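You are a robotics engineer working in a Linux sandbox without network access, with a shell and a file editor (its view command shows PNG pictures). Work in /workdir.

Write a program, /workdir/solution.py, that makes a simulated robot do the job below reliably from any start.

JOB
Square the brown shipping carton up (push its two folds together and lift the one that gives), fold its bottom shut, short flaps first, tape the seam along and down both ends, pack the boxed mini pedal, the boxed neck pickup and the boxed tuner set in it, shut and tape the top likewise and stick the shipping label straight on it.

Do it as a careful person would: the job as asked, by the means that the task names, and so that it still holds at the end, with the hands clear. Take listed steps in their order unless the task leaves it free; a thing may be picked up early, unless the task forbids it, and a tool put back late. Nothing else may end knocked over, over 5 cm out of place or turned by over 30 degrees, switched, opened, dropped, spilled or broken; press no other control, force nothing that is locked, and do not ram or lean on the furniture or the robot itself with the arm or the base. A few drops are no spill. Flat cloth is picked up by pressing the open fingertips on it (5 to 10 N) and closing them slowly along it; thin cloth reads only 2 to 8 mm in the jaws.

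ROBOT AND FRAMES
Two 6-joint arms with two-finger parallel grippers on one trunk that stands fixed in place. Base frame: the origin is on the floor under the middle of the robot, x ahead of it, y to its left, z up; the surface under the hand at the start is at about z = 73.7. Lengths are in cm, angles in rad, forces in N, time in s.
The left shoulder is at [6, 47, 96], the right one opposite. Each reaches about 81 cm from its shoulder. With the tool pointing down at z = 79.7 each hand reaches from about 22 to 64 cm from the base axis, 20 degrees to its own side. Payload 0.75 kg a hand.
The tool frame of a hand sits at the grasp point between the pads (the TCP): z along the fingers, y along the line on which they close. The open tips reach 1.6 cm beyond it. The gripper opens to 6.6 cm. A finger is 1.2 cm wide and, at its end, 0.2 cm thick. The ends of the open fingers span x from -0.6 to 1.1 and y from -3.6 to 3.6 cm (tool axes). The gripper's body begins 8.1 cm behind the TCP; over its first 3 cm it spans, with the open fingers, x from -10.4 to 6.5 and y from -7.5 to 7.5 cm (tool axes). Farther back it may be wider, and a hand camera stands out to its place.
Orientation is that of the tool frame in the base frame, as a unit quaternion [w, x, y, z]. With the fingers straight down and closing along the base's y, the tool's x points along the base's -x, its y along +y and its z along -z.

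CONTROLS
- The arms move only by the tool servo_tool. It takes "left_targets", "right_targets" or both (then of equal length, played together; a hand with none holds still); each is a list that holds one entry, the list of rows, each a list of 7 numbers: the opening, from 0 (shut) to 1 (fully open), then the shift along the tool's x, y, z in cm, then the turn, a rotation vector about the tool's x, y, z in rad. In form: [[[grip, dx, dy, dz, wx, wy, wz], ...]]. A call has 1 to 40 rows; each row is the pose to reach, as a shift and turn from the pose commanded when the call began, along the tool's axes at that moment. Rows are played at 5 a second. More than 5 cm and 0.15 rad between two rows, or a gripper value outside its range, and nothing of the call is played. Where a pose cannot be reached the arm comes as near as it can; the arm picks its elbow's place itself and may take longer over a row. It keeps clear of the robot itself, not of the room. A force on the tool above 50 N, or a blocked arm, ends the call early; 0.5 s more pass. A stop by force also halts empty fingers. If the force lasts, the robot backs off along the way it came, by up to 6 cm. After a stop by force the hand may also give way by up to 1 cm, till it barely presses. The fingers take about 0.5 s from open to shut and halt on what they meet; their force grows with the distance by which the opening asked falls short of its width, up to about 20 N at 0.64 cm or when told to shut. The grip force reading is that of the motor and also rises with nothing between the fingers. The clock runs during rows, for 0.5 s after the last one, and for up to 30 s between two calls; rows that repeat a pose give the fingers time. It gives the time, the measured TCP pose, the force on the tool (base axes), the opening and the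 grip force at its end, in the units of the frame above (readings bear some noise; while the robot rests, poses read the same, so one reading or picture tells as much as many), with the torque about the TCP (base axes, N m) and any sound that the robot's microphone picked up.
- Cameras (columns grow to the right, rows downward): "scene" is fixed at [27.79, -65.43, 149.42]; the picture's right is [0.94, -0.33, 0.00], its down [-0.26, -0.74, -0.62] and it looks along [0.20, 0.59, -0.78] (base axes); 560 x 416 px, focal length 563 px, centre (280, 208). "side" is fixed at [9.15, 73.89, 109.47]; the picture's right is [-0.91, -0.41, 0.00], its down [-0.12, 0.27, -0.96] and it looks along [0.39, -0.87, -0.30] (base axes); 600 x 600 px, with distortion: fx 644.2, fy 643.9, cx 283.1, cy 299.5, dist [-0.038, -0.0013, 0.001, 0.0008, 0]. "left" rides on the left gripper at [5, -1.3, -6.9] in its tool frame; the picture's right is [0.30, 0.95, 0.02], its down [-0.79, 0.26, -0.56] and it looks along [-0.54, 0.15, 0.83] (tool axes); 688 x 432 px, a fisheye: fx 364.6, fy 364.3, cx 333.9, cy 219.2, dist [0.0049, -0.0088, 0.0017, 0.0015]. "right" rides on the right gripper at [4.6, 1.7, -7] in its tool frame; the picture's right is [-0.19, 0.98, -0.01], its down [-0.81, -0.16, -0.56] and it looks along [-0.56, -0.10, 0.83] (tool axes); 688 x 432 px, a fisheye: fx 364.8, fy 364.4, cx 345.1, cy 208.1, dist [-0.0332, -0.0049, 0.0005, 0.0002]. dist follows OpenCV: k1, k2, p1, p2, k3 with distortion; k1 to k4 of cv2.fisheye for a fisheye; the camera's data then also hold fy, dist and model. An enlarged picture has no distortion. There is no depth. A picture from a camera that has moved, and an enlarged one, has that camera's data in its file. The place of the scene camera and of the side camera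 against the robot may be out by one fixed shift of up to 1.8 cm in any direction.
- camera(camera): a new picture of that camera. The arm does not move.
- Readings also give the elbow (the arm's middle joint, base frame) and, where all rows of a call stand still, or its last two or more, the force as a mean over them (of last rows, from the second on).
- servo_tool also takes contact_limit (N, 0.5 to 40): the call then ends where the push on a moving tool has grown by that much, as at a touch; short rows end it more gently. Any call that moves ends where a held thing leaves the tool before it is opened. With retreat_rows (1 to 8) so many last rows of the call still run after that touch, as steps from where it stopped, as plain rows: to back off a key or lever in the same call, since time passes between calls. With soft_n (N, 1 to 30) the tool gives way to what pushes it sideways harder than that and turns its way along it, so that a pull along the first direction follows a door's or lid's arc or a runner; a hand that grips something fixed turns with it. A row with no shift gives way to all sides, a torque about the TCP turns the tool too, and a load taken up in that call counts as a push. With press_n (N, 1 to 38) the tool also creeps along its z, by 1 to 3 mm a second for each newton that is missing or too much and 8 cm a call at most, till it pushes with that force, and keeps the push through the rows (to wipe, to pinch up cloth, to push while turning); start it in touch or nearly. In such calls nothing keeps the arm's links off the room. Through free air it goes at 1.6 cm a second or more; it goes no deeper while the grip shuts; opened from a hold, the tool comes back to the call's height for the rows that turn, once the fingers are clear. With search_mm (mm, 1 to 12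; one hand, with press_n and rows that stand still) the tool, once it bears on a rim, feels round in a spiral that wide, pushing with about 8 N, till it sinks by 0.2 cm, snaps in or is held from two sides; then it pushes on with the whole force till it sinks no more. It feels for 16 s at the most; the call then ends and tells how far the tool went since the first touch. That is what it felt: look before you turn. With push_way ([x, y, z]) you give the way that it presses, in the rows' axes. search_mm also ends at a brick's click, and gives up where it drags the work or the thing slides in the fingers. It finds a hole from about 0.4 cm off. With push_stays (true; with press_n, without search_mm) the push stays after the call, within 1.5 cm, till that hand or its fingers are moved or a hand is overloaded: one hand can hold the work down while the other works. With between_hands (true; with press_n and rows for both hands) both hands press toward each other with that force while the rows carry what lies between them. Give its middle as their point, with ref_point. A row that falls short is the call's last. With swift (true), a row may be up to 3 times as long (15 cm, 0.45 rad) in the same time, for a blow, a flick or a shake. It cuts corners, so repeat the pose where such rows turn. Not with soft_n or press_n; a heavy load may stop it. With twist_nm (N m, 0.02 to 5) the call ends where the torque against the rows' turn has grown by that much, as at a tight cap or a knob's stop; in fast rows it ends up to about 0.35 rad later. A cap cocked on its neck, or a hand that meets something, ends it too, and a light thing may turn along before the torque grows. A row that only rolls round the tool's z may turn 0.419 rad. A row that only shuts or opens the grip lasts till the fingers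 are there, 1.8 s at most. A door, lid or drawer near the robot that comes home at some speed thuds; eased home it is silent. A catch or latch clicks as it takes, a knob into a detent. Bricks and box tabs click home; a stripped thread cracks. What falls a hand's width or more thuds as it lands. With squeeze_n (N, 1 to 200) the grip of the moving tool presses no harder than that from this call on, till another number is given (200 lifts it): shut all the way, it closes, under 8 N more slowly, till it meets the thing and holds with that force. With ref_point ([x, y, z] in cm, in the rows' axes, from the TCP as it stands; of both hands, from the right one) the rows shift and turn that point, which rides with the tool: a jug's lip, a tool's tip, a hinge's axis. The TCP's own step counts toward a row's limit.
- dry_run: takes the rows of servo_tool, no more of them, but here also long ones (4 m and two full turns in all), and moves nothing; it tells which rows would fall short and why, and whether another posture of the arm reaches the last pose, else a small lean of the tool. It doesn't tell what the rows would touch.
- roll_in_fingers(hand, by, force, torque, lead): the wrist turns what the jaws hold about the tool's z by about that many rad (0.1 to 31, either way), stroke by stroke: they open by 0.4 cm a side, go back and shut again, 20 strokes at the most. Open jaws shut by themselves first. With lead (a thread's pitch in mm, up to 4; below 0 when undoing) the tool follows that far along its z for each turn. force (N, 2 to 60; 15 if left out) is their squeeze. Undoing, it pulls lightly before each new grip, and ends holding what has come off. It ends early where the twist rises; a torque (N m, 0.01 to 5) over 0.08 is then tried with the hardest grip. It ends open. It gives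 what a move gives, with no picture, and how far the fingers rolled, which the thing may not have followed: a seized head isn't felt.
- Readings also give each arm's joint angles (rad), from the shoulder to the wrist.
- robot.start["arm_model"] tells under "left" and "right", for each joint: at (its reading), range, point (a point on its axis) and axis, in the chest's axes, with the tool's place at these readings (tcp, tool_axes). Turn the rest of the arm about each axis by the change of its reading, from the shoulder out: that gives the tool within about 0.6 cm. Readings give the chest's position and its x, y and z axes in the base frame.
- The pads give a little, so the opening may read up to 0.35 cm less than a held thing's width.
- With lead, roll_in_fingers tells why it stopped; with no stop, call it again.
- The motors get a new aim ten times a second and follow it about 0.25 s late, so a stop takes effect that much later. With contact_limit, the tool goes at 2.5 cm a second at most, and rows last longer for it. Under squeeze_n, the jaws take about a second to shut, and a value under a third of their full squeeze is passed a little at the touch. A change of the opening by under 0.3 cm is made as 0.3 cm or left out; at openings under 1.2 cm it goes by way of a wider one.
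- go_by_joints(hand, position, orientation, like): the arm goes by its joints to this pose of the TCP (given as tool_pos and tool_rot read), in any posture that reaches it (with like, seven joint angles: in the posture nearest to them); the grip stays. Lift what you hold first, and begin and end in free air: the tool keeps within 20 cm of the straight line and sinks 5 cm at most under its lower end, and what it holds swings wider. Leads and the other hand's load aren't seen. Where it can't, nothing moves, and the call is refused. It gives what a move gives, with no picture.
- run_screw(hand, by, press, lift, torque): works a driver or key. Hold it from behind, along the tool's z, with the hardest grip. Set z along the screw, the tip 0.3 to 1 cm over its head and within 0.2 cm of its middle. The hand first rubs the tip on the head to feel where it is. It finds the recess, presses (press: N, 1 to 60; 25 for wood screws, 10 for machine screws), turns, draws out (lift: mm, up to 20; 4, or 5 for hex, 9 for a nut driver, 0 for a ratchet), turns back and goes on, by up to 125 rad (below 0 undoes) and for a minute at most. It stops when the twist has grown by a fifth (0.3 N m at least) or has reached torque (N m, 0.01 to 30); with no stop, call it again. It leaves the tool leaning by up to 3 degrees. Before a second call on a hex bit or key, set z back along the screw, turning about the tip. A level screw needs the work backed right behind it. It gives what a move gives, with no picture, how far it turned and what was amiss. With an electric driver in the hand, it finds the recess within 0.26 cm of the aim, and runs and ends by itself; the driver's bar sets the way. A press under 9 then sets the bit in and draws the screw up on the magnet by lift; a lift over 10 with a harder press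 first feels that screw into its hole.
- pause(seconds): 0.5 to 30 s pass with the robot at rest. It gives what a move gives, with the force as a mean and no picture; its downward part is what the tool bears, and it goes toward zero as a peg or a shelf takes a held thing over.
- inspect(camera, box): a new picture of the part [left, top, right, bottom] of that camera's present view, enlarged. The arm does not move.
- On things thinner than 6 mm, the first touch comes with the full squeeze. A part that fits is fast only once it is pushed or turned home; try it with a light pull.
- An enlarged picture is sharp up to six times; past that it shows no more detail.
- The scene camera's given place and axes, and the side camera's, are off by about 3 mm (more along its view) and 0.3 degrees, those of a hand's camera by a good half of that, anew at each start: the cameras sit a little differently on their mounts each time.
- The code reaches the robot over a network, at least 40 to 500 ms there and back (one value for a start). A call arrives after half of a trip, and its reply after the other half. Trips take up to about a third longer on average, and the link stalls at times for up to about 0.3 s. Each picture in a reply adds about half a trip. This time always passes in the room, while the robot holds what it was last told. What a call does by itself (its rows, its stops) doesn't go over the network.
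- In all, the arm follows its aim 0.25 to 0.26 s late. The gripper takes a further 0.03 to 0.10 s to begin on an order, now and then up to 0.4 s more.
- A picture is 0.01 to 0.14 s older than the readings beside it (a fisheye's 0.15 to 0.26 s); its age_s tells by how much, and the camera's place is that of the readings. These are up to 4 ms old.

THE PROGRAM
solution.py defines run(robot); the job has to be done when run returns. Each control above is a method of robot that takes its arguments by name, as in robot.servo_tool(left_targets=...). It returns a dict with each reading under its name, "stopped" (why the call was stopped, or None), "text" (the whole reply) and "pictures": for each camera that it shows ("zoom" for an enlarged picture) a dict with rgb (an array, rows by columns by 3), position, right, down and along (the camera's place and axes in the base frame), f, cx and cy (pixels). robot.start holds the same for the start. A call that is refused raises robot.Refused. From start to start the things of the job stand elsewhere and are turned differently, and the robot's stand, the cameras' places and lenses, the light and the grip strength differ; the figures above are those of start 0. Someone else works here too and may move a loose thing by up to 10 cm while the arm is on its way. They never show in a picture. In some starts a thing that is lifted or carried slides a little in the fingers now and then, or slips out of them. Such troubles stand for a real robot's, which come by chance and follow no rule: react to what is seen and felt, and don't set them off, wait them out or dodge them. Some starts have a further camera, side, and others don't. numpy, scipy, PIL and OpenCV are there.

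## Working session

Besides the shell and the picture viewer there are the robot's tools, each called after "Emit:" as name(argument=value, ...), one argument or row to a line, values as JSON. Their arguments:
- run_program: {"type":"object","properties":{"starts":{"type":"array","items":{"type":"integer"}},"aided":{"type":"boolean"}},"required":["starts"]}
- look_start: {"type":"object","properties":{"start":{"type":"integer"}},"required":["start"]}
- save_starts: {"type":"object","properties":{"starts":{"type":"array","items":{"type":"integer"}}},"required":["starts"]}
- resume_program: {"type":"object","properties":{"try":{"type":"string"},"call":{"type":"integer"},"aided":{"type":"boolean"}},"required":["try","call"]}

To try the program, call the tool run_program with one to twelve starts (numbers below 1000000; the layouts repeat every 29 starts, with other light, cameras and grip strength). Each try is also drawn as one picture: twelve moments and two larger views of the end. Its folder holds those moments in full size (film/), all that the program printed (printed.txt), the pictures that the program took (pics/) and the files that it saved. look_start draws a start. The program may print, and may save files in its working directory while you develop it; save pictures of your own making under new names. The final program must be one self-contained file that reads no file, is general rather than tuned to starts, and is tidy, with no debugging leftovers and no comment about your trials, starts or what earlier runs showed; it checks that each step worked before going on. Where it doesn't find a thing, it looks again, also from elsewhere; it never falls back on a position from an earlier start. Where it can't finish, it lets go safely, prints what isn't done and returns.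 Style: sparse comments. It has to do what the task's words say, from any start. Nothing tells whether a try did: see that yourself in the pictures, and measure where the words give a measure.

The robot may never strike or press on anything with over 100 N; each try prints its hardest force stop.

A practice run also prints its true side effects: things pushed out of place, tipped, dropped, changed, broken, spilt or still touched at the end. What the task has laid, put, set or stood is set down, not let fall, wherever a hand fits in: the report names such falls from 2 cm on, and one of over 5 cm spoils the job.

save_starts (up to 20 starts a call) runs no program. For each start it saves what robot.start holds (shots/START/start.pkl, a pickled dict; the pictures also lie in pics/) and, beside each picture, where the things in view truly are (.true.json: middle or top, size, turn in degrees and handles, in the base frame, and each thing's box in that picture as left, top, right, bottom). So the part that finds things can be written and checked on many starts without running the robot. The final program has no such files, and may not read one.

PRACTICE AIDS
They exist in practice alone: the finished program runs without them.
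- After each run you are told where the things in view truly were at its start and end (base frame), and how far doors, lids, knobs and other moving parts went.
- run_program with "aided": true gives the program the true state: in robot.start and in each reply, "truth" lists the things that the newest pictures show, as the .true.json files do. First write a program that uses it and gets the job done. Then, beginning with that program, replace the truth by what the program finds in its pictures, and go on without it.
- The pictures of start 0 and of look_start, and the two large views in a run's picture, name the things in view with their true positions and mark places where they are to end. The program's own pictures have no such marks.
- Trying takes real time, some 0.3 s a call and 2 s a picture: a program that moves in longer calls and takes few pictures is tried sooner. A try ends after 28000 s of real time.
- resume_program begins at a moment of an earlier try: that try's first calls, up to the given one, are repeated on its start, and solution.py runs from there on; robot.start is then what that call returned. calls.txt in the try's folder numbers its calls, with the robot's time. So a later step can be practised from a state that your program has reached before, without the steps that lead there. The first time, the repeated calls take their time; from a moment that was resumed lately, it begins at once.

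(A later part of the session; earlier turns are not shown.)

View /workdir/m.png

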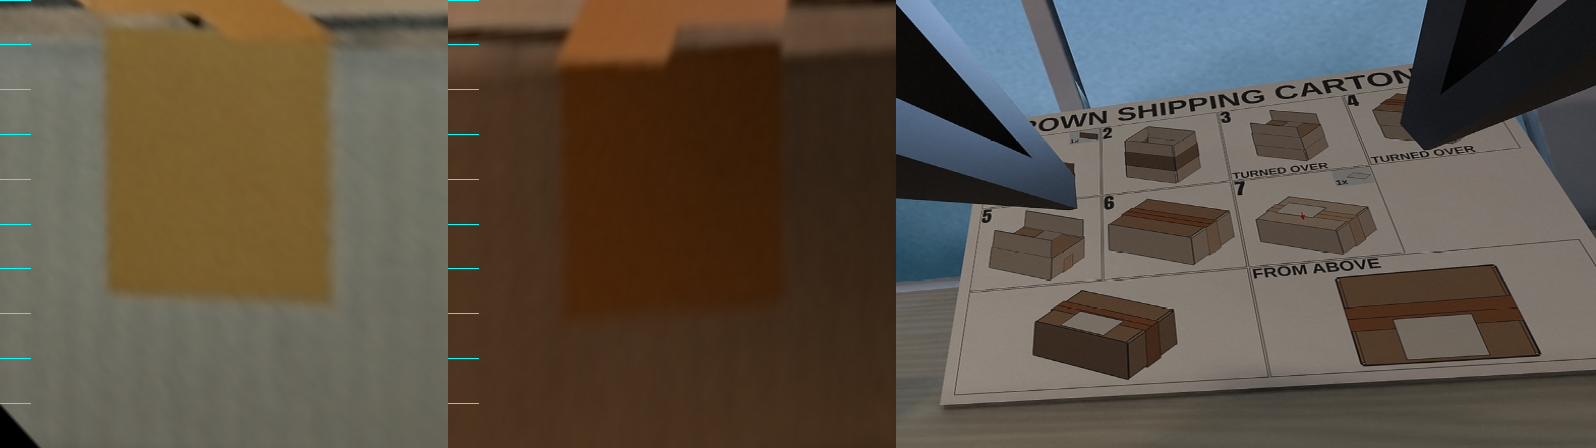

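```bash
cd /workdir && wc -l src/*.py dev/hook.py && cat src/f_job.py
```

```text
   89 src/a_math.py
  272 src/b_robot.py
  188 src/c_view.py
  261 src/d_see.py
  183 src/e_bench.py
  670 src/f_job.py
  160 dev/hook.py
 1823 total
# ---------------------------------------------------------------- the job

HANGING = Rz(-PI / 2) @ Ry(PI / 2)
JAWS = 6.6
PACKING_TILT = 0.43
ANY_LEAN = sorted(((t, s) for t in np.arange(0, 0.71, 0.1) for s in np.arange(-0.4, 0.41, 0.1)),
                  key=lambda lean: lean[0] + 3 * abs(lean[1]))


def hinged(hinge, degrees, radius, lift):
    """A point over a flap that is folded inward from upright: its distance from the middle, and its height."""
    a = rad(degrees)
    return vec(hinge - radius * np.sin(a) + lift * np.cos(a), radius * np.cos(a) + lift * np.sin(a))


class Job(Bench):
    HOME, PACKING, TAPING_YAW = vec(41, -6), vec(38, -3), -0.42

    def __init__(self, robot):
        super().__init__(robot)
        self.floor, self.held_gun = {}, None

    def steps(self):
        return [("finding the things", self.survey), ("making room", self.clear_bench),
                ("squaring the carton up", self.square_up), ("folding the bottom shut", self.fold_shut),
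                ("taping the bottom", self.seal), ("turning the carton over", self.turn_over),
                ("packing the three boxes", self.pack), ("folding the top shut", self.fold_shut),
                ("taping the top", self.seal), ("sticking the label on", self.stick_label)]

    def achieve(self, action, check=None, tries=3):
        """Repeats an action till it runs through, or, given a check, till that shows it has worked."""
        reason = "it did not come out right"
        for _ in range(tries):
            try:
                action()
                if not check:
                    return
            except Failed as trouble:
                reason = str(trouble)
                print("Setback:", reason)
                self.withdraw()
            if check and check():
                return
        raise Failed(reason)

    def withdraw(self):
        """Backs both hands off the work and puts back what they still hold."""
        for arm in self.arms:
            if arm.gap < 1:
                arm.unload()
        self.move({arm: Goal(arm.aim.p - 3 * arm.aim.R[:, 2] + UP, push=NO_PUSH) for arm in self.arms}, 6.0)
        if self.left.origin:
            self.set_down(self.left.origin)
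        if self.right.origin:
            self.put_gun_back()
        elif self.right.bend < 0:
            self.unflip()

    def let_go(self, arm, rise, grip=1.0):
        arm.unload()
        self.move({arm: Goal(grip=grip, push=NO_PUSH)}, hold=2)
        self.move({arm: Goal(arm.aim.p + rise * UP)}, 10.0)

    def rest(self):
        self.travel(self.both(lambda s: Goal(vec(30, 34 * s, self.table + 32), pointing(-0.5 * s, 0), 1.0)))

    def feel(self, goals, depth=2.0):
        """Lowers the fingertips from their goals till they touch; gives the height that each arm reads there."""
        heights, lags = {}, {arm: [] for arm in goals}
        for step in np.arange(0, depth, 0.2):
            moving = [arm for arm in goals if arm not in heights]
            self.move({arm: goals[arm]._replace(p=goals[arm].p - step * UP) for arm in moving}, 3.0)
            for arm in moving:
                lags[arm].append(arm.lag[2])
                if arm.lag[2] < min(max(lags[arm][-4:]) - 0.3, -0.25):
                    heights[arm] = arm.tip[2]
            if len(heights) == len(goals):
                return {arm: heights[arm] for arm in goals}
        raise Failed("the fingers felt nothing")

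    # ------------------------------------------------------------ the three boxes

    def box_grasp(self, frame, size, packing):
        """The first of the leans at which the left hand can take a box across its width."""
        blocks = [(self.spot(self.label.at(3.2, 0, 0), self.label.yaw), FEEDER),
                  (self.spot(self.label.p, self.label.yaw), LABEL + FEEDER * UP)]
        blocks += packing * [(self.spot(self.PACKING), vec(2 * SIDE, 2 * END, WALL + FLAP) + 1)]

        def ease(goal):
            return min(self.left.ease(goal, 9), 0.1 * hand_room(goal, blocks) - 0.03)

        for tilt, sideways in [(PACKING_TILT, 0)] if packing else ANY_LEAN:
            goal = max((tip_at(frame.p + R @ vec(-0.5, 0, size[2] / 2 - 2.4), R @ Rx(sideways) @ pointing(0, tilt), 1.0)
                        for R in (frame.R, frame.R @ Rz(PI))), key=ease)
            if ease(goal) > 0.03:
                return goal

    def take_box(self, name, packing):
        """Lifts a box; gives its frame in the tool's axes."""
        arm, size = self.left, self.sizes[name]
        shape, goal = box_shape(size), self.box_grasp(self.boxes[name], size, packing)
        if not goal:
            raise Failed(f"the {name} is out of reach")
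        frame = self.confirm(name, arm, goal.shifted(5 * UP), shape, self.boxes[name])
        frame, trim = self.spot(frame.p, frame.yaw, size[2] / 2), arm.lag
        goal = Goal(*frame.then(self.boxes[name].relative(goal.frame))).shifted(trim)
        self.move({arm: goal.shifted(1.4 * UP)}, 6.0)
        if arm.lag[2] < trim[2] - 0.5 or not self.move({arm: goal}, 6.0):
            raise Failed(f"a finger landed on the {name}")
        self.move({arm: Goal(grip=0.0)}, hold=4, squeeze_n=14)
        if abs(arm.gap - size[1]) > 0.7:
            self.let_go(arm, 5)
            raise Failed(f"the fingers missed the {name}")
        up = unit(UP @ arm.now.R * (1, 0, 1))
        held = Frame(arm.now.frame.local(frame.p) * (1, 0, 1), np.c_[np.cross(Y, up), Y, up])
        arm.weight, arm.load, arm.origin = 1.5, held.world(shape.lines[:, 0]), goal
        self.move({arm: goal.shifted(7 * UP)}, 8.0, hold=2)
        return self.see_held(name, arm, [self.look(arm)], shape, held, 0.02)

    @staticmethod
    def holding(frame, held, push=NO_PUSH):
        """The goal that brings a held thing to a frame."""
        R = frame.R @ held.R.T
        return Goal(frame.p - R @ held.p, R, None, push)

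    def set_down(self, goal):
        self.travel({self.left: goal.shifted(2.5 * UP)})
        self.move({self.left: goal}, 4.0)
        self.let_go(self.left, 6)

    def needed_room(self):
        """Points of the bench that the carton and the hands are going to pass over."""
        turning = [self.spot(self.HOME, a).at(r, 0, 0) for a in np.arange(0, 2 * PI, 0.1) for r in (5, 10, 14, 17.5)]
        room = [turning, self.spot(self.PACKING).world(outline(-SIDE - 1, SIDE + 1, -END, END + 1))]
        if not self.posture:
            board = level_grid(np.linspace(-14, 14, 15), np.linspace(-29, 12, 15), 0.0).reshape(-1, 3)
            room += [self.between(self.carton, self.opening_place(), u).world(np.r_[board, outline(-2.5, 2.5, 12, 16.5)])
                     for u in (0.5, 0.75, 1)]
        return np.concatenate(room)

    def in_the_way(self, name):
        frame, size = self.boxes[name], self.sizes[name]
        return gaps_to(frame, size, self.needed_room()).min() < 0.7 or not self.box_grasp(frame, size, True)

    def clear_bench(self):
        for name in sorted(BOXES, key=lambda name: -self.boxes[name].p[0]):
            if self.in_the_way(name):
                self.achieve(lambda: self.park(name), tries=4)

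    def park(self, name):
        """Moves a box to a bare part of the bench from where it is easy to pack."""
        self.see_box(name)
        size = self.sizes[name]
        taken = np.concatenate([self.needed_room(), self.label.world(FEEDER_OUTLINE)] + [
            box_shape(self.sizes[other]).placed(self.boxes[other]).points() for other in BOXES if other != name])
        if not self.posture:
            taken = np.r_[taken, self.carton.world(outline(-12, 12, -28, 11))]

        def cost(place):
            overhang = 1 - self.edge.local(place.world(rectangle(-0.5, 0.5, -0.5, 0.5) * size))[:, 0].min()
            crowding = 2.5 - gaps_to(place, size, taken).min(), 0.8 - gaps_to(place, size, self.clutter).min(), overhang
            return np.clip(crowding, 0, 9) @ (10, 40, 10) + 0.05 * norm(place.p[:2] - (42, 24))

        places = sorted((self.spot((x, y), yaw, size[2] / 2) for x in range(24, 64) for y in range(16, 50, 2)
                         for yaw in np.arange(-2.0, 1.2, 0.22)), key=cost)
        held = self.take_box(name, False)
        for place in places[:600]:
            goal = self.holding(place, held)
            if self.left.ease(goal, 6) > 0.03 and self.box_grasp(place, size, True):
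                self.set_down(goal)
                self.boxes[name] = place
                return
        raise Failed(f"there is no room for the {name}")

    def stow(self, name, turn, route):
        """Takes a box into the carton; the route gives its middle's distance across the carton, and its height."""
        def at(y, z):
            return self.holding(Frame(self.carton.at(0, y, z), self.carton.R @ turn), held)

        arm = self.left
        self.see_box(name)
        if gaps_to(self.carton, vec(LONG, SHORT), self.boxes[name].p) == 0:
            return
        if not self.box_grasp(self.boxes[name], self.sizes[name], True):
            self.park(name)
            self.see_box(name)
        held, shape = self.take_box(name, True), box_shape(self.sizes[name])
        views = self.glance({arm: at(*route[0]), self.right: gaze(self.carton.at(0, 0, 14), 1.1, 0.7, 42)})
        sighting = find_carton(views[1:], UPRIGHT, self.flaps, self.carton, 12)
        if sighting.support < 0.1 or norm(sighting.frame.p - self.carton.p) > 1.5:
            self.set_down(arm.origin)
            self.see_carton((UPRIGHT, OPEN, -PI / 2))
            self.position(self.PACKING, -PI / 2, 1.5)
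            raise Failed("the carton has moved")
        held = self.see_held(name, arm, views, shape, held, 0.02)
        self.move({arm: [at(*step) for step in route[:3]]}, 8.0)
        self.move({arm: [at(*step).shifted(arm.lag) for step in route[3:]]}, 4.0)
        arm.unload()
        self.move({arm: Goal(grip=min(1.0, (self.sizes[name][1] + 1) / JAWS))}, hold=2)
        self.move({arm: [Goal(arm.aim.p + 3 * self.carton.R @ turn @ UP), at(route[2][0], 23)]}, 8.0)
        self.boxes[name] = self.carton

    def shove(self):
        """Pushes the first box up against the near wall; the hand leans, so that its wide part stays in the middle."""
        R = self.carton.R @ Rx(-0.29) @ pointing(0, 0.3)
        route = [tip_at(self.carton.at(0, y, z), R, 0.0, tip=vec(0.25, 0, 1.6))
                 for y, z in ((-3, 8), (-1.9, 5.5), (-1.9, 3), (-3.7, 3), (-2.7, 3.5), (-3, 22))]
        self.travel({self.left: route[0]})
        self.move({self.left: route}, 6.0)

    def pack(self):
        """The boxes go in the middle, where they leave room to bend the short flaps down."""
        def put(name, turn, *route):
            self.achieve(lambda: self.stow(name, turn, route), tries=5)

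        self.position(self.PACKING, -PI / 2, 1.5)
        put("neck pickup", Rx(-0.4), (-4, 24), (-4, 15), (-4, 9), (-4.5, 6), (-4.5, 3.4))
        self.shove()
        self.see_carton((UPRIGHT, OPEN, -PI / 2))
        put("mini pedal", Rz(PI / 2), (1.5, 23), (1.5, 19), (2.7, 15), (2.7, 8), (3.7, 7.5), (3.2, 7.5), (3.2, 2.4))
        put("tuner set", Rz(PI / 2), (1.5, 23), (1.5, 19), (2.3, 15), (2.3, 6.4))
        self.see_carton((UPRIGHT, OPEN, -PI / 2))

    # ------------------------------------------------------------ squaring up

    def opening_place(self):
        """A place for the flat carton that is near the robot, where the arms push hardest."""
        others = np.concatenate([self.gun.world(GUN_OUTLINE), self.label.world(FEEDER_OUTLINE)])

        def cost(place):
            x, y = np.concatenate([self.between(self.carton, place, u).local(others) for u in (0.33, 0.66, 1)]).T[:2]
            fingers = np.minimum(4 - np.abs(x), 27 - np.abs(y + 8.5))
            board = np.minimum(15 - np.abs(x), 22 - np.abs(y + 8.5))
            return place.p[0] + 0.3 * place.p[1] + 15 * abs(place.yaw) + np.maximum(fingers, board).clip(0).sum()

        return min((self.spot((x, y), yaw) for x in range(36, 44, 2) for y in range(-12, 4)
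                    for yaw in (-0.15, 0, 0.15)), key=cost)

    def drag(self, flat, target):
        """Presses both hands on the flat carton and slides it."""
        def press(u, z, force):
            places = self.both(lambda s: self.between(flat, target, u).at(0, 9 * s, z - 0.2 * s))
            return {arm: tip_at(p, arm.upright(p), 0.0, -force * UP) for arm, p in places.items()}

        self.travel(press(0, 3, 0))
        self.follow([press(0, 1.2, 0)] + [press(u, 1.1, 3) for u in np.linspace(0, 1, 5)] + [press(1, 4, 0)], 6.0)
        self.carton = target

    def poke(self, arm, frame, y, z, force=(0, 0), tilt=0.3):
        """The goal for the edge of the shut fingertips, used like a chisel on a fold."""
        p, R = frame.at(0, y, z + self.floor[arm]), frame.R @ Rx(-arm.side * tilt)
        forward = np.clip((norm(p + 21.6 * R[:, 2] - arm.shoulder) - 56.5) / 13, 0, 0.4)
        return tip_at(p, R @ pointing(0, forward), 0.0, frame.R @ vec(0, *force), vec(0, -0.2 * arm.side, 1.6))

    def folds(self, frame, angle, force=0.0, slack=0.0):
        """Goals for both hands on the two folds of the carton when it has opened by an angle."""
        lean = np.interp(angle, [55, 93], [0.3, 0.76])
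        y, z = -LONG / 2 - SHORT * np.cos(rad(angle)), BOARD + SHORT * np.sin(rad(angle))
        push = force * unit(vec(LONG / 2 - y, -z))
        return {self.left: self.poke(self.left, frame, LONG / 2 + slack, 0.3, (-push[0], 0), lean),
                self.right: self.poke(self.right, frame, y - slack, z, push, min(lean, 0.55))}

    def seat_on_folds(self, flat, nudge):
        """Sets the fingertips level with the two creases; a little higher or lower, the carton stays flat."""
        def beside(z):
            return {self.left: self.poke(self.left, flat, 13.3, z), self.right: self.poke(self.right, flat, -30.3, z)}

        self.floor = dict.fromkeys(self.arms, 0.0)
        self.travel(beside(2))
        felt = self.feel(beside(0.7))
        if max(abs(z - self.table) for z in felt.values()) > 0.65:
            return False
        for (arm, z), extra in zip(felt.items(), nudge):
            self.floor[arm] = z - self.table - 0.06 - 0.6 * abs(arm.aim.R[2, 0]) + extra
        wanted = self.folds(flat, 2)
        for _ in range(4):
            self.follow([self.folds(flat, 2, slack=1.2), self.folds(flat, 2, slack=0.3), self.folds(flat, 2, 3)], 2.5)
            errors = {arm: wanted[arm].p[2] - arm.now.p[2] for arm in self.arms}
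            if max(map(abs, errors.values())) < 0.08:
                break
            self.move(self.folds(flat, 2, slack=1.0), 2.5)
            self.floor = {arm: self.floor[arm] + np.clip(errors[arm], -0.3, 0.3) for arm in self.arms}
        return abs(self.span() - 41.35) < 0.7

    def span(self):
        return norm(self.left.tip - self.right.tip)

    def open_tube(self):
< truncated lines 298-379 >
....HOME - (3, 0), 0, END),
                        SIDE, (PI / 2, 0))
            self.carton, self.posture, self.flaps = self.spot(self.HOME - (7.5, 0)), ON_END, OPEN
        else:
            self.tumble(self.spot(self.carton.at(9.45, 0, 0), self.carton.yaw, 14), self.spot(self.HOME - (3, 0), 0, 9.45),
                        SIDE, (PI / 2, 0))
            self.carton, self.posture = self.spot(self.HOME), UPRIGHT

    def turn_over(self):
        def upright():
            self.see_carton((INVERTED, SHUT, 0), (ON_END, OPEN, 0), (UPRIGHT, OPEN, 0))
            return self.posture == UPRIGHT

        self.achieve(self.quarter_turn, upright, tries=5)

    def swivel(self, target):
        """Pinches the upright long flap on the right and slides the carton to the target."""
        def pinch(u, rise, grip):
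            frame = self.between(start, target, u)
            return Goal(frame.at(0, y, self.rim + rise), frame.R @ DOWN, grip, NO_PUSH)

        start, y = self.carton, -hinged(SIDE - BOARD / 2, np.clip(self.flaps[3], -20, 20), 6, 0)[0]
        self.travel({self.right: pinch(0, 12.5, 0.8)})
        self.move({self.right: pinch(0, 5.5, 0.8)}, 8.0)
        self.move({self.right: Goal(grip=0.0)}, hold=3, squeeze_n=200)
        self.move({self.right: [pinch(u, 5.7, 0.0) for u in np.linspace(0, 1, 13)]}, 8.0)
        self.let_go(self.right, 7.5, 0.6)
        self.carton = target

    def slide(self, target):
        frames = [self.between(self.carton, target, u) for u in np.linspace(0, 1, 5)]
        self.carry_carton([(self.spot(frame.p, frame.yaw, self.rim - 2.2), 0.5) for frame in frames], SIDE)
        self.carton = target

    def position(self, xy, yaw, tolerance):
        """Brings the standing carton to a place, unless it is near enough."""
        def near():
            return norm(self.carton.p - target.p) < tolerance and abs(wrap(self.carton.yaw - yaw)) < tolerance / 14

        target = self.spot(xy, yaw)
        if not near():
            self.achieve(lambda: (self.swivel if abs(self.flaps[3]) < 20 else self.slide)(target),
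                         lambda: self.see_carton((self.posture, self.flaps, yaw)) and near())

    # ------------------------------------------------------------ flaps

    def crease(self, bend, angles):
        """Leads both hands through the angles, each pushing as hard as its flap needs; tells if they got through."""
        forces = vec(3.5, 3.5)
        self.travel(bend(0, off=4))
        self.follow([bend(0), bend(2, 2)], 6.0)
        for goals in (bend(angle, 1.0) for angle in angles):
            for _ in range(4):
                self.move({arm: goal._replace(push=force * goal.push)
                           for (arm, goal), force in zip(goals.items(), forces)}, 6.0)
                behind = vec(*[arm.lag @ goal.push for arm, goal in goals.items()])
                forces = np.clip(forces + 1.3 * behind, 1.5, 9)
                if behind.max() < 0.6:
                    break
            else:
                return False
        return True

    def fold_short_flaps(self):
        """Bends the short flaps far past level, since they spring back; square fingertips keep the carton square."""
        top = self.spot(self.carton.p, self.carton.yaw + PI / 2, self.rim - BOARD)

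        def bend(angle, force=0.0, off=0.0):
            y, z = hinged(END - BOARD / 2 + off, angle, 6.3, np.interp(angle, [60, 90], [0.2, 0.5]))
            tilt = np.interp(angle, [0, 60, 125, 160], [PI / 2, 0.52, 0.5, 0.25])
            return self.both(lambda s: tip_at(top.at(0, s * y, z), top.R @ pointing(-s * PI / 2, tilt), 0.9,
                                              -force * top.R @ vec(0, s * np.cos(rad(angle)), np.sin(rad(angle)))))

        if self.crease(bend, (15, 30, 45, 60, 78, 95, 110, 125, 140)):
            self.move(bend(155, 4), 6.0, hold=25)
            self.follow([bend(angle) for angle in (140, 125, 105, 85)], 10.0)
        self.follow([bend(60), bend(30, off=2)], 10.0)

    def fold_long_flaps(self):
        """Folds both long flaps at once, so that the carton does not slide."""
        top = self.spot(self.carton.p, self.carton.yaw, self.rim)

        def bend(angle, force=0.0, off=0.0):
            y, z = hinged(SIDE - BOARD / 2 + off, angle, 6, np.interp(angle, [0, 90], [0.5, 0.9]))
            return self.both(lambda s: tip_at(top.at(0, s * y, z), top.R @ pointing(-s * PI / 2, 1.1), 0.5,
                                              -force * top.R @ vec(0, s * np.cos(rad(angle)), np.sin(rad(angle)))))

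        if self.crease(bend, (15, 30, 45, 60, 75)):
            self.move(bend(88, 4.5), 6.0, hold=20)
            self.follow([bend(angle) for angle in (70, 50)], 10.0)
        self.follow([bend(25), bend(0, off=4)], 10.0)

    def fold_shut(self):
        def short_flaps_down():
            self.see_carton((self.posture, HALF_SHUT, -PI / 2))
            return min(self.flaps[::2]) > 79

        def long_flaps_down():
            self.see_carton((self.posture, FOLDED, self.carton.yaw))
            return min(self.flaps[1::2]) > 33

        def fold():
            if max(self.flaps[1::2]) < 20:
                self.position(self.HOME, -PI / 2, 6)
                self.achieve(self.fold_short_flaps, short_flaps_down)
            self.position(self.HOME, self.TAPING_YAW, 1.5)
            self.fold_long_flaps()

        self.achieve(fold, long_flaps_down)

    # ------------------------------------------------------------ tape

    def gun_goal(self, attitude):
        """The goal for an attitude of the gun: its handle's place, its heading and its dip."""
        x, y, z, heading, dip = attitude
        R = Rz(heading) @ Ry(dip)
        return self.holding(Frame(vec(x, y, self.table + z) - R @ HANDLE, R), self.held_gun)

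    def carry_gun(self, start, end):
        return self.move({self.right: [self.gun_goal(attitude) for attitude in np.linspace(start, end, 7)]}, 12.0)

    def gun_attitudes(self):
        x, y, _ = self.gun.world(HANDLE)
        return vec(x, y, 20, self.gun.yaw, 0.2), vec(50, -34, 31, -1.9, PI / 2)

    def take_gun(self):
        """Lifts the gun by its handle, about which it then swings down a little."""
        def grasp():
            return tip_at(self.gun.world(HANDLE + (0.2, 0, -1.75)), self.gun.R @ pointing(0, 0.22), 0.7, tip=vec(0.25, 0, 1.6))

        arm = self.right
        self.see_gun()
        gun = self.confirm("tape gun", arm, grasp().shifted(7 * UP), GUN_SHAPE, self.gun)
        self.gun = self.spot(gun.p, gun.yaw, 3.05)
        self.move({arm: grasp().shifted(arm.lag)}, 6.0)
        self.move({arm: Goal(grip=0.0)}, hold=4, squeeze_n=200)
        if abs(arm.gap - 1.8) > 0.7:
            self.let_go(arm, 8)
            raise Failed("the fingers missed the tape gun's handle")
        self.held_gun = Frame(np.zeros(3), Ry(0.33)).then(arm.now.frame.relative(self.gun))
        arm.weight, arm.balance, arm.origin = 4.0, vec(-8, 0, 1), grasp()
        arm.load = self.held_gun.world(GUN_SHAPE.lines[:, 0])
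        self.move({arm: Goal(grasp().p + 17 * UP)}, 8.0)
        self.carry_gun(*self.gun_attitudes())

    def unflip(self):
        """Takes the right hand up and to its own side, with the wrist bent the usual way."""
        arm, hanging = self.right, self.gun_attitudes()[1]
        self.move({arm: arm.aim.above(self.safe_height(arm, arm.aim.frame))})
        self.body.sweep(arm, arm.solve(*self.gun_goal(hanging + (0, 0, self.rim - 7, 0, 0)).frame))

    def put_gun_back(self):
        arm = self.right
        self.unflip()
        self.carry_gun(*self.gun_attitudes()[::-1])
        self.move({arm: [Goal(arm.origin.p + rise * UP, arm.origin.R) for rise in (7, 0)]}, 6.0)
        self.let_go(arm, 10, 0.8)

    def see_held_gun(self):
        arm = self.right
        target = arm.now.frame.then(self.held_gun).at(7, -2, 0)
        views = [self.glance({self.left: gaze(target, azimuth, 1.2, 32)})[0] for azimuth in (-1.45, -0.65)]
        self.held_gun = self.see_held("tape gun", arm, views, GUN_SHAPE, self.held_gun, 0.06)
        arm.contact, arm.balance = self.held_gun.world(ROLLER), self.held_gun.at(2, 0, 0)

    def rolling(self, top, x, z, lean, force=(0, 0), sway=0.0):
        """The goal that has the gun's roller at x and z in the plane of the seam."""
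        R = top.R @ Rx(-sway) @ Ry(-lean) @ HANGING
        return self.holding(Frame(top.at(x, 0, z) - R @ ROLLER, R), self.held_gun, top.R @ vec(force[0], 0, force[1]))

    def straight_wrist(self, top, x):
        """The lean and the sway of the gun, with its roller at x, at which the wrist is straight."""
        def crook(angles):
            q = self.right.solve(*self.rolling(top, x, ROLLER_RADIUS, angles[0], sway=angles[1])[:2])
            return q[4] * vec(np.cos(q[3]), np.sin(q[3]))

        return least_squares(crook, [0.25, 0.0]).x

    def tape(self):
        """Runs one strip up the far wall, along the seam and down the near wall, and cuts it there."""
        arm, top, r = self.right, self.spot(self.carton.p, self.carton.yaw, self.rim + BOARD), ROLLER_RADIUS
        trim = np.zeros(3)

        def goal(*step):
            return self.rolling(top._replace(p=top.world(trim)), *step)

        def roll(*steps, speed=4.0):
            self.move({arm: [goal(*step) for step in steps]}, speed)
            x, z = steps[-1][:2]
            error = vec(x, 0, z) - top.local(arm.now.p + arm.now.R @ arm.contact)
            trim[:] = np.clip(trim + 0.6 * error, -1.5, 1.5) * (0, 1, z < 0)
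            tape_report(self, top, steps[-1])

        def press(x, y, azimuth, tilt, grip):
            R = top.R @ pointing(azimuth, tilt)
            self.travel({self.left: tip_at(top.at(x, y, 7), R, grip)})
            self.move({self.left: [tip_at(top.at(x, y, 1.0), R, grip, -4 * UP),
                                   tip_at(top.at(x, y, 0.8 * np.sin(tilt)), R, grip, -11 * UP)]}, 5.0)

        self.travel({arm: goal(6, 9, 0)})
        self.see_held_gun()
        press(-3, 0, -0.3, 0.6, 1.0)
        self.move({arm: [goal(END, 3.5, 0), goal(END + r + 1.5, 1.5, 0)]}, 8.0)
        roll((END + r + 1, -4.8, 0))
        roll((END + r, -4.8, -0.03), (END + r, -4.8, -0.03, (-3, 0)))
        roll((END + r, -4.8, -0.03, (-7, 0)))
        roll((END + r, -3, -0.03, (-7, 1)))
        roll((END + r, -0.2, -0.03, (-7, 1)))
        roll((END + 1, r + 0.3, 0, (-7, 0)), speed=2.0)
        roll((END - 2.5, r, 0, (-2, -7)))
        roll((3.5, r, 0.05, (-1, -7)))
        press(6, 5, -1.3, 1.1, 0.4)
        lean, sway = self.straight_wrist(top, -7)
        roll((-1, r, 0.1, (-1, -7)))
        roll((-7, r, lean - 0.3, (-1, -7)))
        roll((-7, r + 0.6, lean - 0.25, (0, 0), sway), (-7, r + 0.6, lean - 0.15, (0, 0), sway))
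        after = arm.solve(*goal(-7, r + 0.6, lean + 0.15, (0, 0), sway)[:2], bend=-1)
        self.body.sweep(arm, after)
        roll((-7, r + 0.6, lean + 0.25, (0, 0), sway), (-6.5, r + 0.6, lean + 0.3))
        roll((-6.5, r, lean + 0.3, (0, -7)), (-11, r, lean + 0.3, (-1, -7)))
        roll((-11.5, r, 1.0, (0, -5)))
        roll((-END - 0.6, r, 1.0, (-1, -6)), (-END - r - 0.8, 0.6, 1.0, (-1, -3)))
        roll((-END - r - 0.8, -0.6, 1.0, (0, -1)))
        roll((-END - r, -0.6, 1.0, (7, -1)))
        roll((-END - r, -2.5, 1.0, (7, -1)))
        roll((-END - r, -4.3, 1.0, (7, -1)))
        for lean in (0.85, 0.75, 0.65):
            roll((-END - r, -4.3, lean, (7, 0)))
        roll((-END - r - 2, -4, 0.8), (-END - r - 3, 4, 0.8))
        self.let_go(self.left, 6)
        self.move({self.left: Goal(self.left.aim.p + vec(0, 16, 4)), arm: goal(-12, 8, 0.7)})

    def taped(self):
        views = self.see_carton((self.posture, SHUT, self.TAPING_YAW))
        strip = find(views, TAPE_SHAPE, self.spot(self.carton.p, self.carton.yaw, self.rim + BOARD), 1.6, 0.1, 0.1)
        ends = self.carton.local(strip.frame.world(np.outer((-END, END), X)))
        if strip.support > 0.15 and abs(ends[:, 1]).max() < 2:
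            return True
        self.see_carton((self.posture, FOLDED, self.TAPING_YAW))
        return False

    def seal(self):
        def run_strip():
            self.position(self.HOME, self.TAPING_YAW, 3)
            self.achieve(self.take_gun, tries=4)
            self.tape()
            self.put_gun_back()

        self.achieve(run_strip, self.taped)

    # ------------------------------------------------------------ label

    def stick_label(self):
        """The left hand draws the label off the feeder and lays it along the left top flap; the right presses it on."""
        self.see_label()
        (left, right), carton = self.arms, self.carton
        label, place = self.label, self.spot(carton.at(0, SIDE / 2, 0), carton.yaw, self.rim + BOARD / 2)

        def pinch(frame, x, z, grip, pitch=0.3, skew=None):
            R = frame.R @ pointing(azimuth if skew is None else skew, PI / 2 - pitch, -PI / 2)
            return tip_at(frame.at(-4.2, 0, z) + x * unit(R[:, 2] * (1, 1, 0)), R, grip, tip=vec(0.25, 0, 1.6))

        def comfort(skew):
            goals = pinch(label, 0, 0, 0, skew=skew), pinch(label, -4, 1, 0, skew=skew)
            room = min(hand_room(goal, [(carton, vec(2 * END, 2 * SIDE, WALL + 1))]) for goal in goals)
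            return min(0.15, 0.05 * room, *(left.ease(goal, 8) for goal in goals)) - 0.05 * abs(skew)

        def dab(x):
            R = place.R @ pointing(PI / 2, 0.45)
            return [tip_at(place.at(x, 0, z), R, 0.55, -force * UP) for z, force in ((2.5, 0), (0.5, 0), (0.4, 6))]

        azimuth = max(np.arange(-0.8, 0.3, 0.1), key=comfort)
        self.travel({left: pinch(label, -4, 1, 0.5)})
        self.move({left: pinch(label, 0, -0.2, 0.5)}, 5.0)
        self.move({left: Goal(grip=0.0)}, hold=4, squeeze_n=200)
        self.move({left: [pinch(label, x, z, 0.0) for x, z in ((-0.5, 2), (-1.8, 5), (-6, 13))]}, 6.0)
        self.travel({left: pinch(place, 1.2, 9, 0.0), right: gaze(place.at(0, 0, 4), 1.4, 0.9, 30)})
        self.see_held_label()
        self.move({left: [pinch(place, 1.2, 4.5, 0.0), pinch(place, 0.5, 3, 0.0, 0.35), pinch(place, 0.1, 1.2, 0.0, 0.45)]}, 4.0)
        self.travel({right: dab(2.5)[0]})
        self.move({right: dab(2.5)}, 4.0)
        self.move({left: pinch(place, 0.1, 1.8, 0.2, 0.45)}, 4.0, hold=2)
        self.move({left: [pinch(place, -4, 2, 0.2, 0.45), pinch(place, -10, 8, 0.2, 0.45)]}, 5.0)
        self.move({right: dab(2.5)[:1] + [goal for x in (-3.8, 0, 4.2) for goal in dab(x) + dab(x)[:1]]}, 6.0)
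        self.let_go(right, 8)


def run(robot):
    job = Job(robot)
    steps = job.steps()
    try:
        while steps:
            steps[0][1]()
            steps.pop(0)
    except (Failed, robot.Refused) as trouble:
        print(f"Gave up, because {trouble}. Not done:", ", ".join(name for name, _ in steps))
    for wind_up in [job.withdraw] * bool(steps) + [job.rest]:
        try:
            wind_up()
        except (Failed, robot.Refused) as trouble:
            print("The hands may not be clear:", trouble)
```

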